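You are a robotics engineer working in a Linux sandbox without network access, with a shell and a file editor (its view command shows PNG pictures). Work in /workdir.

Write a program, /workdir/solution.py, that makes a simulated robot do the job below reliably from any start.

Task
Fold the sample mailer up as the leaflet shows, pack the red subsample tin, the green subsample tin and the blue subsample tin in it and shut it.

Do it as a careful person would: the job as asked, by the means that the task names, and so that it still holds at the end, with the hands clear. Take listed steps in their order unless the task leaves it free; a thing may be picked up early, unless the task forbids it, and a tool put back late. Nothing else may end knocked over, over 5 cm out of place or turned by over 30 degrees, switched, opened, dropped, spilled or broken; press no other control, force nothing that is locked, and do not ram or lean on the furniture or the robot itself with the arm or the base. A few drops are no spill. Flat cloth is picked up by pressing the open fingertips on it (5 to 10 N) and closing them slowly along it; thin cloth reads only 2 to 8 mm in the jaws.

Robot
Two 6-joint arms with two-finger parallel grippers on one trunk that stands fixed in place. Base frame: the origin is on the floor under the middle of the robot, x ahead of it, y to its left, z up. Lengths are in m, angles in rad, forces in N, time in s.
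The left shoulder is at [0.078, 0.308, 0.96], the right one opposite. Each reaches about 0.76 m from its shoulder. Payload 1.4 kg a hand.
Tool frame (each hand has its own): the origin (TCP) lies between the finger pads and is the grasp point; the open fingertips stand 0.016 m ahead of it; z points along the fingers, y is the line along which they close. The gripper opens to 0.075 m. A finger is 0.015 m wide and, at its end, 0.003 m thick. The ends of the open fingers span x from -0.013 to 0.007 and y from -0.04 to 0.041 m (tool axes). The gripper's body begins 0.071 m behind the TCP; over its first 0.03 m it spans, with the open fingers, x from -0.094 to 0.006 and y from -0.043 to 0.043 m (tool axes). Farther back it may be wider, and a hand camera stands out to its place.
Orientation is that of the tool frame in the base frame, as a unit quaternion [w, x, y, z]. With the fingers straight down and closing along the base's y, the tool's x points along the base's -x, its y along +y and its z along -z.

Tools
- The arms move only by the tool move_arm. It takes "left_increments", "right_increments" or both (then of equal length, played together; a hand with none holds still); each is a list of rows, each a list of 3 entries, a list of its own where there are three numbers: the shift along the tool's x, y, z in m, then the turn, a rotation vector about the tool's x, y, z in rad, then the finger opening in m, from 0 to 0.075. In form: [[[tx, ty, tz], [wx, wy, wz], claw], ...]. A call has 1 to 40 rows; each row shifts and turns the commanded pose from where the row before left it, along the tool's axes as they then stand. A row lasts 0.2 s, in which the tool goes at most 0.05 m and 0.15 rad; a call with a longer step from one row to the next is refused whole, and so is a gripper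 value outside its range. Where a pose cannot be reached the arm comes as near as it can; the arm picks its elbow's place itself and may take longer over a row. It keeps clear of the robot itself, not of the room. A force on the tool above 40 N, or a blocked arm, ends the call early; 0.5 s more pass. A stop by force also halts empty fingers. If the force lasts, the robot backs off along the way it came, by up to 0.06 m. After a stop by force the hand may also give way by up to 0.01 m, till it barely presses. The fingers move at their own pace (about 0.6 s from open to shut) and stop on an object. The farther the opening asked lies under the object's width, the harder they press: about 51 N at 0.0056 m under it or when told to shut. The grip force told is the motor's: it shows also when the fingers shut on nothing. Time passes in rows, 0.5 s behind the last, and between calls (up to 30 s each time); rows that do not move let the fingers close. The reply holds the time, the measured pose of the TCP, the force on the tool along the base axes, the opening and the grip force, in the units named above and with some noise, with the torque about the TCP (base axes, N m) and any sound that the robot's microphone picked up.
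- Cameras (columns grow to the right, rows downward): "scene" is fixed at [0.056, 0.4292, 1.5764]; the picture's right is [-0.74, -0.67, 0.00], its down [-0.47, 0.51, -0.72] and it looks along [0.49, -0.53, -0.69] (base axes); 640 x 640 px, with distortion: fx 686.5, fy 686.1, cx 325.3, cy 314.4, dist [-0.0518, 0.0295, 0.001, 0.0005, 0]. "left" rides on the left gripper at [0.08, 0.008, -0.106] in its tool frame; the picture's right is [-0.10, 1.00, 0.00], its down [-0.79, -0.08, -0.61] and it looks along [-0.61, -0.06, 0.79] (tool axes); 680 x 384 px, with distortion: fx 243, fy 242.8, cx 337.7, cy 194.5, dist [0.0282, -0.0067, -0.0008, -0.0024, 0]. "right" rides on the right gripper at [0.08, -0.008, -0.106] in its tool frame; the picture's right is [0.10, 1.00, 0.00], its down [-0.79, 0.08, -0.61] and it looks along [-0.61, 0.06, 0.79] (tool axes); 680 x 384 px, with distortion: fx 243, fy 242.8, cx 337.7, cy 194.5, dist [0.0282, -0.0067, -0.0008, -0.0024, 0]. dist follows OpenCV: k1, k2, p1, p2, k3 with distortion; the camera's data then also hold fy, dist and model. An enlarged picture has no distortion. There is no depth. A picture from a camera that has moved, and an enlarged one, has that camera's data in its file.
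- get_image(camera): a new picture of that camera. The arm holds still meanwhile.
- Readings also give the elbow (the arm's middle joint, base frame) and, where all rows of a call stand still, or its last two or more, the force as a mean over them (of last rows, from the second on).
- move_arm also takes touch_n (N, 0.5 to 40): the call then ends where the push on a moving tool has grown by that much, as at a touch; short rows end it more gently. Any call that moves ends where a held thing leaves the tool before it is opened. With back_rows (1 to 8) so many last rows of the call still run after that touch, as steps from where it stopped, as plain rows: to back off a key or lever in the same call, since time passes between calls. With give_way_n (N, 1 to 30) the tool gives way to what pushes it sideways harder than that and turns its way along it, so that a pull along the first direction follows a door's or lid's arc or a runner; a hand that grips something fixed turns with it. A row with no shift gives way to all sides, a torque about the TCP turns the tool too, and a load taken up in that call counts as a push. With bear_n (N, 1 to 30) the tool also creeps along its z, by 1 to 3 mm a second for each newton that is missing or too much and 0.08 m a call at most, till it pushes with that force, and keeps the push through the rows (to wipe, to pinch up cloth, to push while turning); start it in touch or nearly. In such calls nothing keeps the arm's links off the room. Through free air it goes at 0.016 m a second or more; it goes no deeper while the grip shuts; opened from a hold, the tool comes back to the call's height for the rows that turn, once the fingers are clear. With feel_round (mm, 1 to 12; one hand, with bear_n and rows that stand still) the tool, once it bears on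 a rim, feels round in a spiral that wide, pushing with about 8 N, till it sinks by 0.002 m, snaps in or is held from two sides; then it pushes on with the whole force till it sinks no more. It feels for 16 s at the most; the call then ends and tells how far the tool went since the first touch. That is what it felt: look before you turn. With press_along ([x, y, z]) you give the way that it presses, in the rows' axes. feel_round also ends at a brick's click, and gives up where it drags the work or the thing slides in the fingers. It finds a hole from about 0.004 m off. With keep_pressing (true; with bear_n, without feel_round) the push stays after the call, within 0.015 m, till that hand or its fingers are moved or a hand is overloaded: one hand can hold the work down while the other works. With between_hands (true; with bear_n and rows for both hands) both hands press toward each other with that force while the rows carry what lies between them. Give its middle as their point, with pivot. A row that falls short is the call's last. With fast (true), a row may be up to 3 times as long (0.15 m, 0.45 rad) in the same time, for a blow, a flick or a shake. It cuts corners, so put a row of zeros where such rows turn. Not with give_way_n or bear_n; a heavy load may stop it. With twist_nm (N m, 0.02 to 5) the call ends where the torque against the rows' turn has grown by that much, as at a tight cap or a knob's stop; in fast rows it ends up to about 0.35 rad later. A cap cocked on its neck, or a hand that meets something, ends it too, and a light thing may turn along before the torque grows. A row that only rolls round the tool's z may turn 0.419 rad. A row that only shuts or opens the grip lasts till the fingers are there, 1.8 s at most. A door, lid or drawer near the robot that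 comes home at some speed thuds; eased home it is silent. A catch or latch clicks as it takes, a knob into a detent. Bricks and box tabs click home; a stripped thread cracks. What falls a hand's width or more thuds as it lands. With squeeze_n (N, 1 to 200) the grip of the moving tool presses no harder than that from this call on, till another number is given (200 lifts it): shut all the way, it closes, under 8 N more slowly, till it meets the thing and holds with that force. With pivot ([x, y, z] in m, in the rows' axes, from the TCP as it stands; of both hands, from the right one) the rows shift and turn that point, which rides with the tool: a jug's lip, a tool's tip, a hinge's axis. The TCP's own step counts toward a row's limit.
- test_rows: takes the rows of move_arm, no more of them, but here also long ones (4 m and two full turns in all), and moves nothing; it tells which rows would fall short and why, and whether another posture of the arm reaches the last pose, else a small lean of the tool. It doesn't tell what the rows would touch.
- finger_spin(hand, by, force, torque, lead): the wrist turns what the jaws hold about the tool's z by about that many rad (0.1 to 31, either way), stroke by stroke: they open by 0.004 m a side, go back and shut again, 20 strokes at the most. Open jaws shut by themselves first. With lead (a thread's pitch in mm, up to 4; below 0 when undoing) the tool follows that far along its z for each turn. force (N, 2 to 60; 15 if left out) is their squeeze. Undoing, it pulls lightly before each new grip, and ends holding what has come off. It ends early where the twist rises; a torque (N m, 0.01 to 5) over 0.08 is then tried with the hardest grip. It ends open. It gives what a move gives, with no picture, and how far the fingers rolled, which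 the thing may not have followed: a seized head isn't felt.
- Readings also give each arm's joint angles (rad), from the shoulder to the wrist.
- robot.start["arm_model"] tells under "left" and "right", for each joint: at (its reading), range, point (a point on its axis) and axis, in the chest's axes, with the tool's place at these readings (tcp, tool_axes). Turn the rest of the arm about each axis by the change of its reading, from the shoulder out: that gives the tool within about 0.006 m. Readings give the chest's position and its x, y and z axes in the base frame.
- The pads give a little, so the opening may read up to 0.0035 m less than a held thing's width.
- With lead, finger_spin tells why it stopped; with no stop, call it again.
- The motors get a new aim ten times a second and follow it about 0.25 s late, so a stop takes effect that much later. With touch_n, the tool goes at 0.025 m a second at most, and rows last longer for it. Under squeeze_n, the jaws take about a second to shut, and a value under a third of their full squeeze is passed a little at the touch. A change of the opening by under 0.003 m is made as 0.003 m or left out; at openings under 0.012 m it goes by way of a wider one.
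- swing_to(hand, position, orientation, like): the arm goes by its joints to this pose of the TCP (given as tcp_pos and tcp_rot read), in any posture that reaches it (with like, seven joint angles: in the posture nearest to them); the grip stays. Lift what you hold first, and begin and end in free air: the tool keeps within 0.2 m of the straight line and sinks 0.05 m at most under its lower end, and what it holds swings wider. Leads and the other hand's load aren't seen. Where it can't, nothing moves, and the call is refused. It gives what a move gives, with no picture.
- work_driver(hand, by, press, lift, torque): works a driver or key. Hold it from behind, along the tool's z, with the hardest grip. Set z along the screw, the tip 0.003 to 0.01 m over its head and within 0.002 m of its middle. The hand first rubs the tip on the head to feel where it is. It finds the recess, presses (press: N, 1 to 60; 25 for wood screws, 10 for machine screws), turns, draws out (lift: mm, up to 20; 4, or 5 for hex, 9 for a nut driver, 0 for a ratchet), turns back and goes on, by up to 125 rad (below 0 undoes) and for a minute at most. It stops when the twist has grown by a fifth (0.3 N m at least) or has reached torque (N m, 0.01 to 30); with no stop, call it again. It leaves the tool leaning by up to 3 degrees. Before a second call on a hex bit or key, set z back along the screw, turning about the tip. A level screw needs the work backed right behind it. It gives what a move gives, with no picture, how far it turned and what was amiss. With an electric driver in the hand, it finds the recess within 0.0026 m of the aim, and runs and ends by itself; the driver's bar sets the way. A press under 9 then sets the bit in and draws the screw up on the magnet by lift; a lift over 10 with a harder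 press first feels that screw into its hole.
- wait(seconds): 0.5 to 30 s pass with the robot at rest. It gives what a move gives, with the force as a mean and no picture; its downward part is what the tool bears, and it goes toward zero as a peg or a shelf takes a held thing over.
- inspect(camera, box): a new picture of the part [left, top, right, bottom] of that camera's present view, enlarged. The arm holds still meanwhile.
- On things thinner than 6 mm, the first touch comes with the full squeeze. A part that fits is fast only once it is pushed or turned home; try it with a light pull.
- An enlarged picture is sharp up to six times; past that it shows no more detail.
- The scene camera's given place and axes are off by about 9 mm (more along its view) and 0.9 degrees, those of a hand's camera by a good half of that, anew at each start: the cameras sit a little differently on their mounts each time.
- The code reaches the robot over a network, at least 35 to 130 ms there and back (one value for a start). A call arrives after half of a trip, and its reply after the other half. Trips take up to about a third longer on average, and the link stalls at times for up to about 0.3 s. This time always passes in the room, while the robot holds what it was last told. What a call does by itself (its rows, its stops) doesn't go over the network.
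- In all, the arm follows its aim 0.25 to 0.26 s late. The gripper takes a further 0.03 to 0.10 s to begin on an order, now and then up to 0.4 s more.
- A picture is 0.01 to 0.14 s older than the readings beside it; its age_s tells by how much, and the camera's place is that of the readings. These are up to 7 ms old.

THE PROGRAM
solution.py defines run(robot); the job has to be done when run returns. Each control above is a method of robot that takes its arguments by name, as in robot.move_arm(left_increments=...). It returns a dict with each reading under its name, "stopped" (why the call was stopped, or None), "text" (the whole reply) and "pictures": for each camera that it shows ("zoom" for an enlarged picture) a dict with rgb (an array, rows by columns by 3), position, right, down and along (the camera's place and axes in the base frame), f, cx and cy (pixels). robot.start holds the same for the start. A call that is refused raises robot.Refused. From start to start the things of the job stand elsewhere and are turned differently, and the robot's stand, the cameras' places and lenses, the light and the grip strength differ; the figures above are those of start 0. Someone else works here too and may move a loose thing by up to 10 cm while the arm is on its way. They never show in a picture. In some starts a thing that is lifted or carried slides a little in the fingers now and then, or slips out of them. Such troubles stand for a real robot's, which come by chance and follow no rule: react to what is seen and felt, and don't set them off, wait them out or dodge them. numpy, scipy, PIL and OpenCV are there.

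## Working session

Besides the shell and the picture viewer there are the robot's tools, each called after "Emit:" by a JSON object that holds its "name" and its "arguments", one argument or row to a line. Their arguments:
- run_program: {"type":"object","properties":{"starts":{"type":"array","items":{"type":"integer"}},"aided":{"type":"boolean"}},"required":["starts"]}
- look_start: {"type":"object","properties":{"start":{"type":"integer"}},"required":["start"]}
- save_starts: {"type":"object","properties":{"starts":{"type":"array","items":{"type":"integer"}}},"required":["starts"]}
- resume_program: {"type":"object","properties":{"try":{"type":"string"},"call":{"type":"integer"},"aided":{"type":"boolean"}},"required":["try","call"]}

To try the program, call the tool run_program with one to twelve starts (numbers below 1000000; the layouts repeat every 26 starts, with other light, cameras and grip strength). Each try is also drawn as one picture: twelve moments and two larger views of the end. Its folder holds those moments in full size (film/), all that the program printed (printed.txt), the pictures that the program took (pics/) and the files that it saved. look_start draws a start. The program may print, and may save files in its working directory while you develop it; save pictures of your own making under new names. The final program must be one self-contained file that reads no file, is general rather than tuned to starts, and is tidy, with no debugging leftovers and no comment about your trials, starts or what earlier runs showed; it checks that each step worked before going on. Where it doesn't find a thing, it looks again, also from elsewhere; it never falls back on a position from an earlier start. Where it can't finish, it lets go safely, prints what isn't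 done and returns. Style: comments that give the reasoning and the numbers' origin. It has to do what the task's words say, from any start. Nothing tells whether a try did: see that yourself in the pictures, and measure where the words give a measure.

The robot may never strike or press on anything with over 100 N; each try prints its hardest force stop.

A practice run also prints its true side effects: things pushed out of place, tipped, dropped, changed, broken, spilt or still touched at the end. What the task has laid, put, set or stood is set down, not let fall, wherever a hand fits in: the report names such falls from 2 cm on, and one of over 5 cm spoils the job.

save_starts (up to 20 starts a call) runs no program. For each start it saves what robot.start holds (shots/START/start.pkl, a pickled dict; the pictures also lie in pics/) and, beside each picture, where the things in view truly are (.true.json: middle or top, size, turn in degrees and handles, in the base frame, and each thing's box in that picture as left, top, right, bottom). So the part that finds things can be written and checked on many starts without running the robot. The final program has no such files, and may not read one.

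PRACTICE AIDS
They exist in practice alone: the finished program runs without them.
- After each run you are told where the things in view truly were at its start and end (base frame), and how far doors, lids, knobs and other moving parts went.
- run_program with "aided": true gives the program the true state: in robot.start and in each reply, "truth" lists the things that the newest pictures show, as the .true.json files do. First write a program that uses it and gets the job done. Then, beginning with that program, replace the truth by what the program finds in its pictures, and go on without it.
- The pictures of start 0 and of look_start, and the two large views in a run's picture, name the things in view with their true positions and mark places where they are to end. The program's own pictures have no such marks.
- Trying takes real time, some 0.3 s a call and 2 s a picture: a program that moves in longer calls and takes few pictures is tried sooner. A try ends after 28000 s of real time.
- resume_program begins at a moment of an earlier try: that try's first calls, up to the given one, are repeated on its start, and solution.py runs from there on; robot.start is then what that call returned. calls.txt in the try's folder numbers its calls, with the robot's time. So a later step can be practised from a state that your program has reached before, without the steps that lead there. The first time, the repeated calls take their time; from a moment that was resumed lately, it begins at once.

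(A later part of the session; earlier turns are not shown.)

```bash
cd /workdir && cat e.py && cat src/e_hands.py | sed -n 1,360p
```

```text
def run(robot): begin(robot).go()


# ---------------------------------------------------------------- folding
#
# Card springs back. Measured on this mailer, a crease that was bent to 38, 75, 108, 136 and 160
# degrees comes to rest at 13, 32, 54, 69 and 84, and some 9 degrees further if it was held there for
# five seconds. So every fold is overbent. A long crease takes up to 0.25 N m while the whole mailer
# slides under 0.2 N, so one hand always holds it down. The hands' leans and spins in the tables
# below lie midway in the corridors where they clear the card, the table and each other.

def jaw_line(axes, way):
    """The direction from the middle of the jaws to the finger that lies more to this way."""
    return axes[:, 1] * np.sign(axes[:, 1] @ way)


def fork(mailer, axes, depth, push, u, opening):
    """The aim that has the near one of two open fingers depth mm under the front wall's edge."""
    tip = mailer.on("front", u, -109.3, -1.4) + depth / 1000 * axes[:, 2]
    lowest = TABLE - 0.001 + 0.006 * abs(axes[2, 0]) + 0.0025 * abs(axes[2, 1])     # grazing the table
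    tip -= axes[:, 2] * max(0, lowest - tip[2]) / -axes[2, 2]
    return Aim(tip + jaw_line(axes, mailer.axes[:, 1]) * opening / 2, axes, opening, push)


def astride(mailer, side, point, lean_u, lean_v, opening, finger, push=(0, 0, 0)):
    """The aim that has the outer (1) or inner (-1) finger at a point of a side flap."""
    axes = mailer.hand(0, side * lean_u, lean_v)
    return Aim(point - finger * jaw_line(axes, side * mailer.axes[:, 0]) * opening / 2, axes, opening, push)


# The middles of the flat blank's outer panels (mm).
PRESS_SPOTS = [(0, -80), (0, 232)] + mirrored([(113, -78), (182, 0), (113, 78), (104, 165)])


class Folder:
    """The two hands' moves on the mailer. Each starts and ends where the hands can see it."""

    def __init__(self, robot):
        self.robot, self.rig = robot, Rig(robot)
        self.arms = self.rig.arms
        self.home = Mailer([0.40, -0.03, TABLE], -90)   # where the mailer is to stand
        self.mailer = None                              # how it was last seen
        self.edge = None                                # x of the table's front edge
        self.holder = None                              # the hand that holds it down
        self.latched = set()
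        self.grey = {hand: table_tint([View(robot.start["pictures"][hand])]) for hand in HANDS}

    # -- looking and holding

    def station(self, hand):
        """Where a hand waits: out of the way, with the whole mailer beside the fingers in its picture."""
        side, square = self.arms[hand].side, Mailer(self.home.centre, -90)
        return Aim(square.at(side * 255, -70, 185), square.hand(-side * 10, side * 10, -5), 0.02)

    def stand_back(self, *hands):
        goals = {hand: self.station(hand) for hand in hands
                 if np.linalg.norm(self.arms[hand].aim.tip - self.station(hand).tip) > 0.002}
        if goals:
            self.rig.travel(goals, hold=1)

    def see(self, hand, points=None):
        """Take a hand camera's picture. Given points, it is enlarged to frame them."""
        arm, start = self.arms[hand], self.robot.start
        if points is None:
            picture = self.robot.get_image(camera=hand)["pictures"][hand]
        else:       # the first picture tells how the camera sits on the hand, and so where the points will show
            box = Sight(arm, start["pictures"][hand], arm.pose_in(start)).view.box_round(points)
            picture = self.robot.inspect(camera=hand, box=box)["pictures"]["zoom"]
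        return Sight(arm, picture, arm.read_pose, [hull for each in self.arms.values() for hull in hand_hulls(each, each is arm)])

    def evidence(self, sight):
        return Evidence(sight.view, sight.free, self.grey[sight.arm.hand])

    def look(self, expected=(), stay=()):
        """Measure the mailer anew. The angles just worked on are sought widely about the expected ones."""
        self.stand_back(*(hand for hand in HANDS if hand != self.holder and hand not in stay))
        fit = self.measure(self.mailer.folded(dict(expected)), dict(expected))
        self.mailer = fit.mailer(fit.x)
        return self.mailer

    def measure(self, guess, expected):
        """Fit the mailer to both cameras' pictures. A right fit has over 72 percent of its edges on
        edges in the pictures, a wrong one under 62; then the mailer is sought up to 0.15 m around."""
        fixed = [f"{hand} {part}" for hand in self.latched for part in ("outer", "top", "inner", "front ear", "back ear")]
        around = [(0, 0, 0), (0, 0, 25), (0, 0, -25)] + [(80 * cos(way), 80 * sin(way), 0) for way in range(0, 360, 60)]
        for starts in (around[:1], around):
            starts, fits = [Mailer(guess.at(u, v, 0), guess.yaw + yaw, guess.angles) for u, v, yaw in starts], []
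            evidence = [self.evidence(self.see(hand, np.array([start.corners() for start in starts]))) for hand in HANDS]
            for start in starts:
                fits.append(Fit(evidence, start, expected if len(starts) == 1 else PANELS, fixed).run())
                if fits[-1].agreement() > 0.68:
                    return fits[-1]
        best = max(fits, key=lambda fit: fit.top)
        if best.agreement() < 0.6:
            raise Trouble("the mailer is not seen")
        return best

    def press_down(self, u, v, lean_u, lean_v, opening, force):
        """Pin the flat card to the table with the left fingertips."""
        mailer, axes = self.mailer, self.mailer.hand(-90, lean_u, lean_v)
        touch = Aim(mailer.at(u, v, 2.8 + 6 * abs(axes[2, 0]) + 2.5 * abs(axes[2, 1])), axes, opening)
        if not self.holder:
            self.rig.travel({"left": touch.shifted(0.06 * UP)})
        elif np.linalg.norm(self.arms["left"].aim.tip - touch.tip) > 0.008:
            self.lift_holder(touch.shifted(0.035 * UP), step=0.01)
        else:
            return
        self.rig.move({"left": touch.shifted(0.007 * UP)}, step=0.008)
        self.rig.settle("left")
        self.rig.move({"left": [touch, touch.but(push=-force * UP)]}, step=0.005)
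        self.holder = "left"

    def lift_holder(self, *path, step=0.02):
        hand, self.holder = self.holder, None
        eased = self.arms[hand].aim.but(push=(0, 0, 0))
        self.rig.move({hand: [eased, eased.shifted(0.007 * UP), *path]}, step=step)

    def hold_wall(self, hand, upright=88):
        """Pinch the front wall, stand it up, draw the mailer home and press the wall on the table."""
        if self.holder == hand:
            return self.mailer
        if self.holder:
            self.let_go()
        side, mailer = self.arms[hand].side, self.mailer

        def pinch(angle, opening=0.0, force=0, height=39, place=mailer):
            axes = rot(place.axes[:, 0], 90 - angle) @ place.hand(side * 90, side * 38)
            return Aim(place.folded({"front": angle}).on("front", side * 56, -51.5 - height), axes, opening, -force * UP)

        # Leaning by over 28 degrees, the hand would come close to the robot's shelf.
        angle = max(mailer.angles["front"], 62)
        astride_it = pinch(angle, 0.044).but(tip=pinch(mailer.angles["front"], height=48).tip)
        self.rig.travel({hand: astride_it.drawn_back(0.05)})
        self.rig.move({hand: astride_it.drawn_back(0.02)}, step=0.015)
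        self.rig.settle(hand)
        self.rig.move({hand: astride_it.drawn_back(-0.012)}, step=0.008)
        self.rig.settle(hand)
        self.rig.move({hand: [pinch(angle, 0.02), pinch(angle)]}, hold=4, squeeze_n=200)
        self.holder = hand
        if np.linalg.norm(mailer.centre - self.home.centre) > 0.008 or abs(mailer.yaw - self.home.yaw) > 3:
            self.rig.move({hand: pinch(angle, place=self.home)}, step=0.01, swing=0.04)
            self.mailer = mailer.placed(self.home)
        self.rig.move({hand: [pinch(to, force=force, place=self.mailer) for to, force in
                              ((angle, 4), ((angle + upright) / 2, 8), (upright, 10), (upright, 18))]}, swing=0.06)
        return self.look({"front": upright})

    def let_go(self):
        hand, self.holder = self.holder, None
        eased = self.arms[hand].aim.but(push=(0, 0, 0))
        opened = eased.but(opening=0.028)
        self.rig.move({hand: eased})
        self.rig.move({hand: opened}, hold=1)
        self.rig.move({hand: [opened.shifted(0.05 * UP),
                              opened.shifted(self.mailer.axes @ [0.12 * self.arms[hand].side, -0.03, 0.07])]})
        if self.latched:
            self.look()
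        else:       # the wall springs outward and pushes the mailer back off the outer finger
            self.mailer = Mailer(self.mailer.at(0, 18, 0), self.mailer.yaw, self.mailer.angles)
            self.look({"front": 60})

    def back_off(self):
        """After a mishap, take all load off, open the fingers and draw both hands out the way they point."""
        self.holder = None
        # Leaning apart comes first: the robot refuses any other move of two hands that are very close.
        loose = {hand: Aim(arm.tip, rot("x", 5 * arm.side) @ arm.axes, min(max(arm.width + 0.012, 0.025), 0.075))
                 for hand, arm in self.arms.items() if np.linalg.norm(arm.tip - self.station(hand).tip) > 0.02}
        for distance in (0, 0.025, 0.06):
            for hand, aim in loose.items():
                try:
                    self.rig.move({hand: aim.drawn_back(distance)}, hold=1, squeeze_n=200)
                except Trouble:
                    pass

    # -- the flat blank

    def slide(self, goal):
        """Press both hands on the blank and take it as far toward a pose as one stroke can.

        Fingertips grip card little better than the table does. The blank follows them by some
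        85 percent, and turns only if they are far apart and each on a small panel.
        """
        mailer = self.mailer

        def way(hand, spot, share):
            arm, aims = self.arms[hand], []
            for part in np.linspace(0, share, 6):
                tip = mailer.toward(goal, part).at(*spot, 3.5)
                lean = np.interp(np.linalg.norm((tip - arm.foot)[:2]), (0.42, 0.62), (0, 34))
                aims.append(Aim(tip, rot("x", arm.side * 10) @ arm.leaning_back(tip, lean), 0))
            return aims

        def can_go(hand, aims):
            lifted = [aim.shifted(0.04 * UP) for aim in (aims[0], aims[-1])]
            return (min(aim.tip[0] for aim in aims) > max(self.edge + 0.03, 0.29)
                    and self.arms[hand].reaches([lifted[0], *aims[::5], lifted[1]], 0.1))

        def gap(pair):
            return min(left.tip[1] - right.tip[1] for left, right in zip(*pair))

        for share in (1, 0.7, 0.5, 0.35, 0.2):
            ways = [[aims for aims in (way(hand, spot, share) for spot in PRESS_SPOTS) if can_go(hand, aims)]
                    for hand in HANDS]
            pair = max(itertools.product(*ways), key=gap, default=None)
            if pair and gap(pair) > 0.19:
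                break
        else:
            raise Trouble("the blank lies out of reach")
        ways = dict(zip(HANDS, pair))
        self.rig.travel({hand: aims[0].shifted(0.04 * UP) for hand, aims in ways.items()})
        self.rig.move({hand: [aims[0].shifted(0.008 * UP), aims[0], aims[0].but(push=-8 * UP)]
                       for hand, aims in ways.items()}, step=0.008)
        self.rig.move({hand: [aim.but(push=-8 * UP + 3 * unit(drag + 1e-9)) for aim, drag in
                              zip(aims, np.gradient([aim.tip for aim in aims], axis=0))]
                       for hand, aims in ways.items()}, step=0.012)
        self.rig.move({hand: [aims[-1], aims[-1].shifted(0.04 * UP)] for hand, aims in ways.items()})
        self.mailer = mailer.toward(goal, 0.85 * share)
        self.look()

    def pry(self, hand, heel, way, spin, span, top, late_force):
        """Stand a flat flap's edge off the table, so that a finger fits under it.

        One finger pins the card beside the crease, the other bears on the flap's cut
        edge, and the hand tips back over the first.
        """
        mailer = self.mailer
        way, upright = mailer.axes @ [*way, 0.0], mailer.hand(spin)
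        toe, wide = np.sign(upright[:, 1] @ way), span + 8

        def aim(lean, force=0, z=2.8, span=span, opening=wide):
            axes = rot(np.cross(way, UP), lean) @ upright
            tip = mailer.at(*heel, z + 2.5 * max(0, sin(lean))) + toe * span / 2000 * axes[:, 1]
            return Aim(tip, axes, opening / 1000, -force * UP)

        level = -2.3    # the outer finger stands on the table, a card's thickness lower
        self.rig.travel({hand: aim(level, z=50, span=wide)})
        self.rig.move({hand: aim(level, z=12, span=wide)})
        self.rig.settle(hand)
        self.rig.move({hand: [aim(level, span=wide), aim(level, 14, span=wide)]}, step=0.005)
        self.rig.move({hand: aim(level, 14, opening=0)}, hold=5, squeeze_n=12)
        self.rig.move({hand: [aim(20, 16, span=span - 4, opening=0),
                              aim(top, late_force, span=span - 4, opening=0)]}, swing=0.05)
        self.rig.move({hand: aim(top, late_force, span=span - 4)}, hold=3, squeeze_n=200)
        self.rig.move({hand: [aim(top, z=3, span=wide), aim(top / 2, z=30, span=wide), aim(0, z=60, span=wide)]})

    def pry_side(self, hand):
        side = self.arms[hand].side
        self.pry(hand, (side * 157, -24), (side, 0), 0, 58, 38, 11)
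        self.look({f"{hand} inner": 12})

    def pry_front(self):
        self.pry("right", (35, -42), (0, -1), 90, 67, 22, 18)
        self.look({"front": 7})

    def crack_back(self):
        """Pin the back wall and lift the base by its front wall, which leaves the back wall at 30 degrees."""
        mailer = self.mailer
        self.press_down(-45, 85, -22, 0, 0.03, 20)
        across, back = mailer.axes[:, 0], mailer.axes[:, 1]
        axes, hinge = mailer.hand(90, 8, -25), mailer.at(0, 51.5, 1.4)

        def lift(angle, front, effort=1):
            tilted, tilt = mailer.folded({"front": front}), rot(across, -angle)
            tilted.frames["base"] = tilt @ mailer.axes, hinge + tilt @ (mailer.at(0, 0, 1.4) - hinge)
            edge = tilted.on("front", 65, -109.3)
            inward = unit(mailer.at(65, 51.5, 0) - edge)
            push = np.interp(angle, (25, 60), (2.5, 0.8)) * inward + np.interp(angle, (10, 30), (2.2, 1.2)) * np.cross(across, inward)
            return fork(tilted, axes, 19, effort * push, 65, 0.04)

        front = mailer.angles["front"]
        under = lift(0, front, 0)
        before = under.shifted(-0.012 * back)
        self.rig.travel({"right": before.shifted(0.05 * UP)})
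        self.rig.move({"right": before.shifted(0.006 * UP)})
        self.rig.settle("right")
        self.rig.move({"right": [before, under]}, step=0.004)
        path = [under.but(push=2 * back), lift(0, max(front + 5, 15)), lift(3, max(front + 6, 22))]
        self.rig.follow("right", path + [lift(angle, 22) for angle in (10, 20, 30, 40, 50, 60, 73)], most=2.5, within=0.005, step=0.008)
        self.robot.wait(seconds=2)
        out = lift(30, front, 0)
        self.rig.move({"right": [lift(72, 20, 0), lift(50, 15, 0), out, out.shifted(-0.025 * back),
                                 out.shifted(0.05 * UP - 0.025 * back)]}, step=0.02)
        self.stand_back("right")
        # Bent like this, the blank would lie as well on its lid: the left hand puts the base down.
        self.press_down(-40, 25, -27, 0, 0.036, 22)
        self.look({"back": 26, "front": 10})

    # -- front and back wall

    def raise_front(self):
        """Hook a finger under the front wall and swing it to 104 degrees; it comes to rest at 50."""
        mailer = self.mailer
        self.press_down(-40, 25, -27, 0, 0.036, 22)
        back, first, opening = mailer.axes[:, 1], mailer.angles["front"], 0.026

        def swing(angle, effort=1):
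            bent = mailer.folded({"front": angle})
            room = bent.on("front", 40, -109.3)[0] - 0.235      # between the hand's camera and the robot's shelf
            axes = mailer.hand(90, np.interp(angle, (40, 90), (12, 28)), -np.interp(room, (0.04, 0.085), (20, 40)))
            push = effort * bent.frame("front")[0] @ [0, np.interp(angle, (20, 50), (1.5, 0)),
                                                      np.interp(angle, (first, first + 10, first + 40), (1.5, 3.5, 3.2))]
            at_edge = fork(bent, axes, np.interp(angle, (10, 50), (8, 10)), push, 40, opening)
            on_face = Aim(bent.on("front", 40, -99.5, -1.4) + jaw_line(axes, back) * opening / 2, axes, opening, push)
            return at_edge.toward(on_face, np.interp(angle, (40, 55), (0, 1)))

        under = swing(first, 0)
        before = under.shifted(-0.014 * back)
        self.rig.travel({"right": before.shifted(0.07 * UP)})
        self.rig.move({"right": before.shifted(0.006 * UP)})
        self.rig.settle("right")
        self.rig.move({"right": [before, under, under.but(push=1.5 * back)]}, step=0.004)
        if self.rig.crank("right", swing, first, 50) > 40:
            self.rig.crank("right", swing, 50, 104, lead=16)
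            self.rig.move({"right": [swing(angle, 0) for angle in (90, 70, 55)]}, step=0.015)
        out = swing(40, 0)
        self.rig.move({"right": [out, out.shifted(-0.015 * back), out.shifted(0.04 * UP - 0.015 * back)]}, step=0.015)
        self.look({"front": 50})

    def raise_back(self):
        """Swing the back wall over by the lid's right wing and press it flat, so that it rests upright."""
        self.press_down(-30, -2, -18, -11, 0.0, 20)
        mailer = self.look()
        across, back = mailer.axes[:, 0], mailer.axes[:, 1]
        angles = (30, 42, 54, 66, 78, 89, 110, 150)

        def by_wing(angle, opening=0.0, moment=0.17, down=None):
            # The wing is pinched 126 mm from the crease. Past upright the hand also keeps the mailer down.
            sweep = np.interp(angle, angles, (-5, 3, 10, 20, 32, 35, 35, 35))
            wing = np.interp(angle, angles, (28, 26, 22, 15, 5, -3, -6, -22))
            bent = mailer.folded({"back": angle, "right wing": wing})
            push = (bent.normal("back") * moment / 0.126 if down is None else
                    -down * UP - back * (moment / 0.126 + down * cos(angle)) / sin(angle))
            axes = rot(across, angle - 90) @ rot(UP, -wing) @ mailer.hand(90, 90 - sweep)
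            return Aim(bent.on("right wing", 94, 177.5), axes, opening, push)

        first = mailer.angles["back"]
        pinch = by_wing(first, 0.046, 0)
        round_it = pinch.shifted(-np.interp(first, (30, 70), (0.013, 0)) * mailer.normal("back"))
        self.rig.travel({"right": round_it.shifted(0.05 * across + 0.06 * UP)})
        self.rig.move({"right": round_it.shifted(0.05 * across)})
        self.rig.settle("right")
        self.rig.move({"right": round_it}, step=0.01)
        self.rig.move({"right": pinch.but(opening=0.02)})
        self.rig.move({"right": pinch.but(opening=0)}, squeeze_n=10, hold=4)
        self.rig.follow("right", [by_wing(angle) for angle in angles[1:6] if angle > first + 4], step=0.012, most=2)
        self.rig.move({"right": by_wing(89)}, squeeze_n=200, hold=3, leaning=True)
        self.rig.move({"right": by_wing(89, down=10)}, leaning=True)
        self.lift_holder(*(Aim(mailer.at(*place), mailer.hand(-90, *lean), 0) for place, lean in (
            ((-40, -12, 70), (-18, -11)), ((-200, -40, 90), (-18, -5)), ((-215, 40, 110), (-15, 8)))), step=0.03)
        self.rig.move({"right": [by_wing(angle, 0, moment, down) for angle, down, moment in (
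            (98, 10, 0.18), (108, 8, 0.19), (120, 6, 0.19), (140, 4.5, 0.24))]}, step=0.008, leaning=True)
        seen = self.look({"back": 135, "right wing": -15}, stay=HANDS)
        if seen.angles["back"] < 115:
            raise Trouble("the back wall did not come over")

        def on_wall(angle, force=0, gap=0):
            # Pressed straight down, the fingertips would slide down the wall's slope to the crease.
            tip = seen.folded({"back": angle}).on("back", -45, 96.5, -1.4 - gap) + 0.003 * UP
            return Aim(tip, seen.hand(-90, -25, 3), 0, -force * UP - min(0.4 * force, 3.4) * back)

        near = on_wall(134, gap=8)
        way_in = [near.shifted(0.04 * UP + 0.01 * back - 0.1 * across), near.shifted(0.02 * UP + 0.01 * back), near]
```

```bash
cd /workdir && cat src/e_hands.py | sed -n 361,700p
```

```text
        self.rig.move({"left": way_in})
        self.rig.move({"left": [on_wall(136), on_wall(140, 7)]}, step=0.005)
        for angle, force in ((150, 13), (157, 18), (163, 22)):
            self.rig.move({"left": on_wall(angle, force), "right": by_wing(150, 0, 0.08, 1.5)}, step=0.004)
        self.robot.wait(seconds=8)
        self.rig.move({"left": [on_wall(152, 6), on_wall(140, 4)],
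                       "right": [by_wing(146, 0, 0.1, 2), by_wing(138, 0, 0.15, 3)]}, step=0.006)
        self.rig.move({"left": [on_wall(136), *way_in[::-1], Aim(seen.at(-240, 20, 110), seen.hand(-90, -20), 0)]}, step=0.02)
        self.rig.move({"right": [by_wing(angle, 0, moment, down) for angle, down, moment in (
            (134, 3, 0.16), (120, 5, 0.12), (105, 7, 0.06), (94, 7, 0), (94, 0, 0))]}, step=0.012)
        opened = by_wing(94, 0.04, 0)
        self.rig.move({"right": opened}, hold=2)
        out = opened.drawn_back(0.04)
        self.rig.move({"right": [out, out.shifted(0.06 * across - 0.03 * back)]})
        self.look({"back": 91, "right wing": 0, "left back ear": -20, "right back ear": -20})

    def poke_back(self, hand):
        """Nudge the back wall, which rests anywhere in a band of ten degrees, to just short of upright.

        Further out, its ear would stand in the inner wall's way; further in, the lid's wing would.
        """
        side = self.arms[hand].side

        def behind(angle, force=0.0, gap=0):
            bent = mailer.folded({"back": angle})
            axes = rot(mailer.axes[:, 0], max(angle, 84) - 90) @ mailer.hand(side * 90, side * 58)
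            return Aim(bent.on("lid", side * 72, 163.5, 18.6 - gap), axes, 0.04, force * bent.normal("back"))

        for goal in (85, 88, 91):
            mailer = self.hold_wall(OTHER[hand])
            near = behind(mailer.angles["back"], gap=15)
            self.rig.travel({hand: near.drawn_back(0.085)})
            self.rig.move({hand: near})
            self.rig.move({hand: behind(goal, 0.6)}, step=0.006)
            self.rig.move({hand: behind(80, gap=6)}, step=0.008)
            self.rig.move({hand: behind(80, gap=6).drawn_back(0.085)})
            if self.look({"back": 85}).angles["back"] >= 81:
                return

    # -- ears and sides

    def fold_ear(self, hand, wall):
        """Push an ear round with shut fingers and hold it there."""
        mailer, side = self.hold_wall(OTHER[hand]), self.arms[hand].side
        name, outward = f"{hand} {wall} ear", side * mailer.axes[:, 0]
        first, top = mailer.angles[name], 138
        # Rows: the ear's angle, the hand's spin, its lean outward and its lean to the back.
        if wall == "front":
            table = (90, 75, 45, -10), (120, 90, 42, 0)
        elif first < 38:    # a back ear that points back has to be fetched from behind first
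            table, top = ((-12, -30, 42, -14), (10, -30, 44, -28), (50, -30, 44, -30), (70, -30, 46, -36), (92, -30, 50, -34)), 94
        else:
            table = (45, 80, 45, -32), (70, 80, 43, -28), (110, 80, 42, -26), (138, 80, 38, -30)

        def push(angle, force=1.6, gap=0.0):
            bent, (angles, *columns) = mailer.folded({name: angle}), zip(*table)
            spin, lean_u, lean_v = (np.interp(angle, angles, column) for column in columns)
            aim = touching(bent, name, side * 122, 73.5 if wall == "back" else -73.5,
                           mailer.hand(side * spin, side * lean_u, lean_v), force)
            return aim.shifted(-gap * bent.normal(name))

        near = push(first, 0, 0.009)
        self.rig.travel({hand: near.shifted(0.07 * outward + 0.02 * UP)})
        self.rig.move({hand: [near.shifted(0.04 * outward + 0.01 * UP), near]})
        self.rig.crank(hand, push, first, top, lead=20, most=2.5)
        self.robot.wait(seconds=6)
        out = push(top - 62, 0)
        self.rig.move({hand: [push(top - 25, 0), push(top - 45, 0), out, out.shifted(0.04 * outward),
                              out.shifted(0.08 * outward + 0.05 * UP)]}, step=0.02)
        self.look({name: 0.57 * top})

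    def raise_side(self, hand):
        """Hook a finger under a side flap and stand it up; it comes to rest at 47 degrees."""
        mailer, side = self.hold_wall(OTHER[hand]), self.arms[hand].side
        outer, top, inner = (f"{hand} {part}" for part in ("outer", "top", "inner"))
        first, outward = max(mailer.angles[outer], 0), side * mailer.axes[:, 0]
        tipped = mailer.rolled(hand) - mailer.angles[outer]

        def swing(angle, effort=1):
            bent = mailer.folded({outer: angle, top: np.interp(angle - first, (0, 25), (0, 8 * effort)),
                                  inner: np.interp(angle - first, (0, 4, 25), (tipped, tipped + 10, 18 + 7 * effort))})
            push = effort * bent.frame(inner)[0] @ [-side * np.interp(angle, (8, 25), (0.8, -0.3)), 0, 1.2]
            edge = bent.on(inner, side * 213.7, -18, -1.4)
            under = edge + min(0.012, (edge[2] - TABLE - 0.003) / cos(48)) * mailer.hand(0, side * 48)[:, 2]
            on_face = astride(mailer, side, bent.on(inner, side * 197, -18, -1.4), 48,
                              np.interp(angle, (30, 80), (0, -35)), 0.044, 1, push)
            return astride(mailer, side, under, 48, 0, 0.044, 1, push).toward(on_face, np.interp(angle, (10, 28), (0, 1)))

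        under = swing(first, 0)
        before = under.shifted(0.022 * outward)
        self.rig.travel({hand: before.shifted(0.04 * UP)})
        self.rig.move({hand: before.shifted(0.005 * UP)})
        self.rig.settle(hand)
        self.rig.move({hand: [before, under]}, step=0.006)
        self.rig.crank(hand, swing, first, max(28, first + 4), lead=7, most=2)
        self.rig.crank(hand, swing, max(28, first + 4), 92, lead=14, most=2)
        self.robot.wait(seconds=3)
        self.rig.move({hand: [swing(75, 0.5), swing(58, 0), swing(42, 0), swing(42, 0).drawn_back(0.035)]}, step=0.015)
        self.look({outer: 47, top: 3, inner: 16})

    def roll_side(self, hand):
        """Roll the inner wall over the ears into the box, then lever its tab into the slot."""
        mailer, side = self.hold_wall(OTHER[hand]), self.arms[hand].side
        outer, top, inner = (f"{hand} {part}" for part in ("outer", "top", "inner"))

        def roll(total, gap=0):
            # Pushed close to its crease, the inner wall takes the other two panels along before it bends.
            def at(*values):
                return np.interp(total, (66, 124, 156, 180, 204, 230), values)
            wall, rim = at(47, 92, 92, 91, 90, 89), at(3, 9, 36, 56, 76, 82)
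            bent = mailer.folded({outer: wall, top: rim, inner: total - wall - rim})
            push = bent.frame(inner)[0] @ [side * at(0, 0.3, 1.6, 2, 2, 1.4), 0, at(0, 1.5, 3.8, 3.8, 3.6, 2.2)]
            point = bent.on(inner, side * at(170, 170, 170, 171, 173, 186), -18, -1.4 - gap) + 0.002 * UP
            return astride(mailer, side, point, at(48, 44, 28, 18, 16, 8), at(-10, -35, -31, -29, -29, -27),
                           at(0.04, 0.04, 0.04, 0.04, 0.04, 0.038), -1, push)

        self.rig.travel({hand: roll(66, 16).drawn_back(0.05)})
        self.rig.move({hand: [roll(66, 16), roll(66, 6)]}, step=0.015)
        for first, last in ((66, 124), (124, 160), (160, 204), (204, 230)):
            self.rig.crank(hand, roll, first, last, lead=24, most=3)
        if self.look({outer: 89, top: 82, inner: 59}, stay=HANDS).angles[outer] > 75:
            self.latch(hand)
        upright = astride(self.mailer, side, self.mailer.at(side * 103.6, -15, 47), 0, -24, 0.0275, 1)
        # Rolled inward, this wrist is close to the other hand, so it leans back out as the fingers open.
        self.rig.move({hand: self.arms[hand].aim.toward(upright, 0.25).but(opening=0.026, push=(0, 0, 0))}, hold=2, squeeze_n=200)
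        self.rig.move({hand: [upright, upright.shifted(0.035 * UP), upright.shifted(mailer.axes @ [side * 0.08, -0.02, 0.06])]}, step=0.02)
        self.look({outer: 89.5, top: 84, inner: 95.5, f"{hand} front ear": 90, f"{hand} back ear": 90}
                  if hand in self.latched else {outer: 70, top: 45, inner: 45})

    def latch(self, hand):
        """Clamp the doubled side wall (85.1 to 94.6 mm from the middle, 61 high) and roll it inward till it clicks."""
        mailer, side, clicks = self.mailer, self.arms[hand].side, self.rig.clicks

        def deep(z, opening):
            return astride(mailer, side, mailer.at(side * 94.6, -15, z), 0, -24, opening, 1)

        def rolled(lean):
            depth = (14 + 9.5 * sin(lean)) / cos(lean)
            width = 9.5 * cos(lean) + depth * sin(lean)
            return astride(mailer, side, mailer.at(side * 85.1, -15, 61 - depth), -lean, -24, width / 1000, -1, -8 * UP).but(opening=0)

        self.rig.move({hand: [deep(36, 0.028), deep(35, 0.016), deep(35, 0.0095).but(opening=0)]}, step=0.002, swing=0.05, hold=3)
        self.rig.move({hand: deep(35, 0.0095).but(opening=0.013)}, hold=1)
        self.rig.move({hand: deep(47, 0.0095).but(opening=0.013)}, step=0.005)
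        self.rig.settle(hand)
        self.rig.move({hand: deep(47, 0.0095).but(opening=0)}, hold=6, squeeze_n=30)
        for lean in (14, 19, 24):
            self.rig.move({hand: rolled(lean)}, swing=0.04)
            if self.rig.clicks > clicks:
                self.latched.add(hand)
                return

    # -- the lid

    def bend_lid_back(self, hand):
        """Bend the lid backward, out of the wrists' way."""
        mailer, side = self.hold_wall(OTHER[hand]), self.arms[hand].side

        def push(angle, force=3, gap=0):
            bent = mailer.folded({"lid": -angle})
            axes = mailer.hand(side * 90, side * 32, np.interp(angle, (0, 55), (-38, -20)))
            return Aim(bent.on("lid", side * 52, 184.4, 3.9 + gap), axes, 0, -force * bent.normal("lid"))

        first = -mailer.angles["lid"]
        before = push(min(first, 0), 0, 40).shifted(0.04 * side * mailer.axes[:, 0])
        self.rig.travel({hand: before})
        self.rig.move({hand: push(first, 0, 8)})
        self.rig.crank(hand, push, first, 56, lead=18, most=2)
        self.rig.move({hand: [push(35, 0), push(10, 0), before]})
        self.look({"lid": -18})

    def crack_wing(self, hand):
        """Pinch a wing and turn it about its crease; it comes to rest at 50 degrees."""
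        mailer, side, name = self.hold_wall(OTHER[hand], 90), self.arms[hand].side, f"{hand} wing"

        def pinch(angle, lid, opening=0.0, depth=12):
            bent = mailer.folded({name: angle, "lid": lid})
            z, x = (bent.frame(name)[0] @ way for way in ([-side * cos(20), -sin(20), 0], [side * sin(20), -cos(20), 0]))
            return Aim(bent.on(name, side * (81.7 + depth), 167.4), np.c_[x, np.cross(z, x), z], opening)

        first, lid = max(mailer.angles[name], 6), max(mailer.angles["lid"], -14)
        # The hand cannot lean as far back as the lid does, but its tips go along the wing as it stands.
        way_in = [pinch(first, lid, 0.056).but(tip=mailer.on(name, side * (81.7 + depth), 167.4)) for depth in (72, 12)]
        self.rig.travel({hand: way_in[0].shifted(0.02 * UP)})
        self.rig.move({hand: way_in})
        self.rig.move({hand: pinch(first, lid, 0.012)}, step=0.006)
        self.rig.jaws(hand, 0, 4, squeeze_n=200)
        self.rig.move({hand: [pinch(angle, np.interp(angle, (first, 50), (lid, -4)))
                              for angle in np.linspace(first, 98, 7)[1:]]}, swing=0.08)
        self.robot.wait(seconds=4)
        self.rig.move({hand: [pinch(80, -4), pinch(62, -4)]})
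        self.rig.jaws(hand, 0.04, 2)
        self.rig.move({hand: pinch(62, -4, 0.04).drawn_back(0.06)})
        self.rig.travel({hand: pinch(15, -10, 0.056, 75)})
        self.look({name: 52, "lid": mailer.angles["lid"]})

    def fold_wing(self, hand):
        """Push a wing on round, then clamp it against the lid, so that it rests just inside square."""
        mailer, side, name = self.hold_wall(OTHER[hand], 90), self.arms[hand].side, f"{hand} wing"
        first, lid = mailer.angles[name], mailer.angles["lid"]
        axes = rot(mailer.axes[:, 0], -8) @ rot(UP, -side * 12) @ mailer.hand(side * 90, side * 68)
        back = jaw_line(axes, mailer.axes[:, 1])

        def push(angle, effort=1, gap=0):
            bent = mailer.folded({name: angle, "lid": lid + effort * np.interp(angle, (first, first + 15, max(90, first + 20), 120), (0, 4, 0, -4))})
            point = bent.on(name, side * np.interp(angle, (60, 120), (113.7, 117.7)), 165.4,
                            -1.4 - gap - np.interp(angle, (0, 90), (5, 0)))
            force = effort * np.interp(angle, (first, first + 25), (0.5, 2))
            return Aim(point + 0.028 * back, axes, 0.056, force * bent.normal(name))

        def clamp(depth, opening):
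            corner = mailer.on("lid", side * 83, 167.4, -2)
            return Aim(corner + (axes[:, 2] * depth - back * opening / 2) / 1000, axes, opening / 1000)

        near = push(first, 0, 8)
        self.rig.travel({hand: near.drawn_back(0.045).shifted(0.02 * UP)})
        self.rig.move({hand: [near.drawn_back(0.045), near]})
        for start, end in ((first, 95), (95, 128)):
            self.rig.crank(hand, push, start, end, lead=22, most=2.5)
        self.rig.move({hand: [clamp(36, 44), clamp(45, 36), clamp(48, 29)]}, step=0.005, hold=1)
        self.robot.wait(seconds=6)
        self.rig.move({hand: [clamp(45, 44), clamp(25, 58), clamp(-10, 62), clamp(-50, 62)]}, step=0.012)
        self.look({name: 96, "lid": lid})

    def crack_tuck(self, hand):
        """Pinch the tuck flap and turn it about its crease; it comes to rest at 50 degrees."""
        mailer, side = self.hold_wall(OTHER[hand], 90), self.arms[hand].side
        first, lid = mailer.angles["tuck"], mailer.angles["lid"]

        def pinch(angle, lid, opening=0.0, askew=0):
            axes = rot(mailer.axes[:, 0], angle + lid + askew) @ mailer.hand(side * 90, side * 50)
            return Aim(mailer.folded({"tuck": angle, "lid": lid}).on("tuck", side * 45, 231.2), axes, opening)

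        askew = max(0, 6 - first - lid)     # the hand cannot lean as far back as the lid does
        round_it = pinch(first, lid, 0.056, askew)
        self.rig.travel({hand: round_it.drawn_back(0.065).shifted(0.03 * side * mailer.axes[:, 0])})
        self.rig.move({hand: [round_it.drawn_back(0.065), round_it]})
        self.rig.move({hand: pinch(first + askew, lid, 0.012)})
        self.rig.jaws(hand, 0, 4, squeeze_n=200)
        self.rig.move({hand: [pinch(angle, min(lid, 76 - angle)) for angle in np.linspace(first + askew, 96, 7)[1:]]}, swing=0.08)
        self.robot.wait(seconds=4)
        self.rig.move({hand: [pinch(76, lid), pinch(54, lid)]})
        self.rig.jaws(hand, 0.04, 2)
        self.rig.move({hand: pinch(54, lid, 0.04).drawn_back(0.07)})
        self.look({"tuck": 50, "lid": lid})

    def crease_lid(self):
        """Swing the lid nearly shut with a fingertip on the tuck flap; it comes to rest at 36 degrees."""
        if self.holder:
            self.let_go()
        mailer = self.mailer
        first, tuck = mailer.angles["lid"], mailer.angles["tuck"]

        def push(lid, effort=1, gap=0.0):
            # This close to its crease, the flap bends by only 12 degrees.
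            bent = mailer.folded({"lid": lid, "tuck": tuck + effort * np.interp(lid - first, (0, 60), (0, 12))})
            axes = mailer.hand(15, 15, -22)
            force = effort * np.interp(lid - first, (0, 30, 80), (0.2, 1.2, 1.9))
            return touching(bent, "tuck", 10, 228, axes, force, (0, force * np.interp(lid, (0, 80), (-0.3, 0.4)))
                            ).shifted(-gap * bent.normal("tuck"))

        near = push(first, 0, 0.01)
        self.rig.travel({"right": near.shifted(0.04 * UP + 0.13 * mailer.axes[:, 0])})
        self.rig.move({"right": [near.shifted(0.035 * UP), near]})
        self.rig.settle("right")
        self.rig.crank("right", push, first, 63, lead=12, most=1.5)
        self.robot.wait(seconds=6)
        self.rig.move({"right": [push(52, 0.5), push(40, 0), push(28, 0), push(28, 0).shifted(0.03 * UP)]}, step=0.012)
        self.look({"lid": 36, "tuck": tuck})

    def tuck_in(self):
        """Bend the tuck flap with one finger till its edge is behind the front wall; the other finger
        then takes the lid down. Fingertips slide freely on the card, so nothing here rests on friction."""
        mailer = self.mailer
        back, rest, first = mailer.axes[:, 1], mailer.angles["lid"], mailer.angles["tuck"]

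        def fence(u, gap, force=0.0, z=30):
            # The light box would slide, turn or tip, so the flat side of the left fingers lies across its back.
            axes = rot(UP, np.interp(u, (60, 120), (0, 15))) @ mailer.hand(0, -61)
            return Aim(mailer.at(-u, 58.9 + gap, z), axes, 0, -force * back)

        def on_flap(lid, tuck, reach, opening, on_tuck=0.0, on_lid=0.0, gap=0):
            bent, axes = mailer.folded({"lid": lid, "tuck": tuck}), mailer.hand(90, 20, 20 - max(lid, 45))
            return Aim(bent.on("tuck", -32, 209.2 + reach, -1.4 - gap) + jaw_line(axes, back) * opening / 2, axes, opening,
                       on_tuck * bent.normal("tuck") + on_lid * bent.normal("lid"))

        def on_lid(lid, lean, opening, force):
            bent, axes = mailer.folded({"lid": lid}), mailer.hand(90, 20, -lean)
            return Aim(bent.on("lid", -32, 187, -1.4) - jaw_line(axes, back) * opening / 2, axes, opening, force * bent.normal("lid"))

        way_in = [fence(150, 12, z=70), fence(110, 12, z=50), fence(60, 10, z=38), fence(6, 10)]
        above = on_flap(rest, first, 34, 0.04, gap=30)
        self.rig.travel({"left": way_in[0], "right": above.drawn_back(0.02)})
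        self.rig.move({"left": way_in[1:], "right": [above, above, on_flap(rest, first, 34, 0.04, gap=12)]})
        self.rig.settle(*HANDS)
        self.rig.move({"left": [fence(6, 0), fence(6, 0, 0.6)]}, step=0.003)
        # The lid gives by up to 14 degrees; at 48 the flap's edge still passes 25 mm over the front wall.
        # From 105 degrees on the flap fits behind that wall, and its crease takes 0.125 N m.
        high = max(rest + 2, 48)
        path = [on_flap(lid, tuck, *rest_of_row) for lid, tuck, *rest_of_row in (
            (rest, first, 34, 0.04), ((rest + high) / 2, 68, 33, 0.04, 1.4), (high, 80, 31, 0.04, 2.6), (high, 92, 30, 0.04, 3.4),
            (high, 104, 30, 0.036, 3.8), (high, 112, 30, 0.032, 4, 0.8), (high, 117, 31, 0.032, 4, 1.3)) if tuck >= first]
        path += [on_flap(lid, 117, 31, 0.032, 4, 0.65 + 0.05 * (lid - rest)) for lid in (54, 60, 65, 70) if lid > high + 2]
        lag, (left, right) = np.zeros(3), self.arms.values()
        for aim in path:
            # Where the left fingers have got to tells how far the box has slid.
            slid = back * np.clip((left.tip - left.aim.tip) @ back, -0.012, 0.012)
            self.rig.move({"right": aim.shifted(slid + lag), "left": fence(6, 0, max(0.6, aim.push @ back - 0.5))}, step=0.005)
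            lag = np.clip(lag + 0.7 * (aim.tip + slid - right.tip), -0.01, 0.01)
        away = [on_lid(*row).shifted(slid) for row in ((72, 38, 0.036, 2), (74, 24, 0.044, 2), (76, 12, 0.052, 2))]
        self.rig.move({"right": away, "left": [fence(6, 0, 1.5), fence(6, 0, 0.3), fence(6, 8)]}, step=0.005)
        self.rig.move({"left": way_in[-2::-1], "right": away[-1].but(push=(0, 0, 0)).shifted(0.06 * UP)})
        self.look({"lid": 74, "tuck": 102})

    def press_lid(self):
        """Press the lid home and hold it there, so that its crease springs back less."""
        mailer = self.mailer

        def press(lid, force=0.0, gap=0.0):
            bent = mailer.folded({"lid": lid})
            return touching(bent, "lid", 4, 189, mailer.hand(90, 20, -10)).but(push=-force * UP).shifted(gap * UP)

        first = mailer.angles["lid"]
        self.rig.travel({"right": press(first, gap=0.05)})
        self.rig.move({"right": press(first, gap=0.006)})
        self.rig.settle("right")
        self.rig.move({"right": [press(first, 1), press(max(first, 80), 3), press(90, 5), press(92, 8)]}, step=0.005)
        self.robot.wait(seconds=12)
        self.rig.move({"right": [press(90), press(90, gap=0.01), press(90, gap=0.06)]}, step=0.01)
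        self.look({"lid": 90, "tuck": 90})
```

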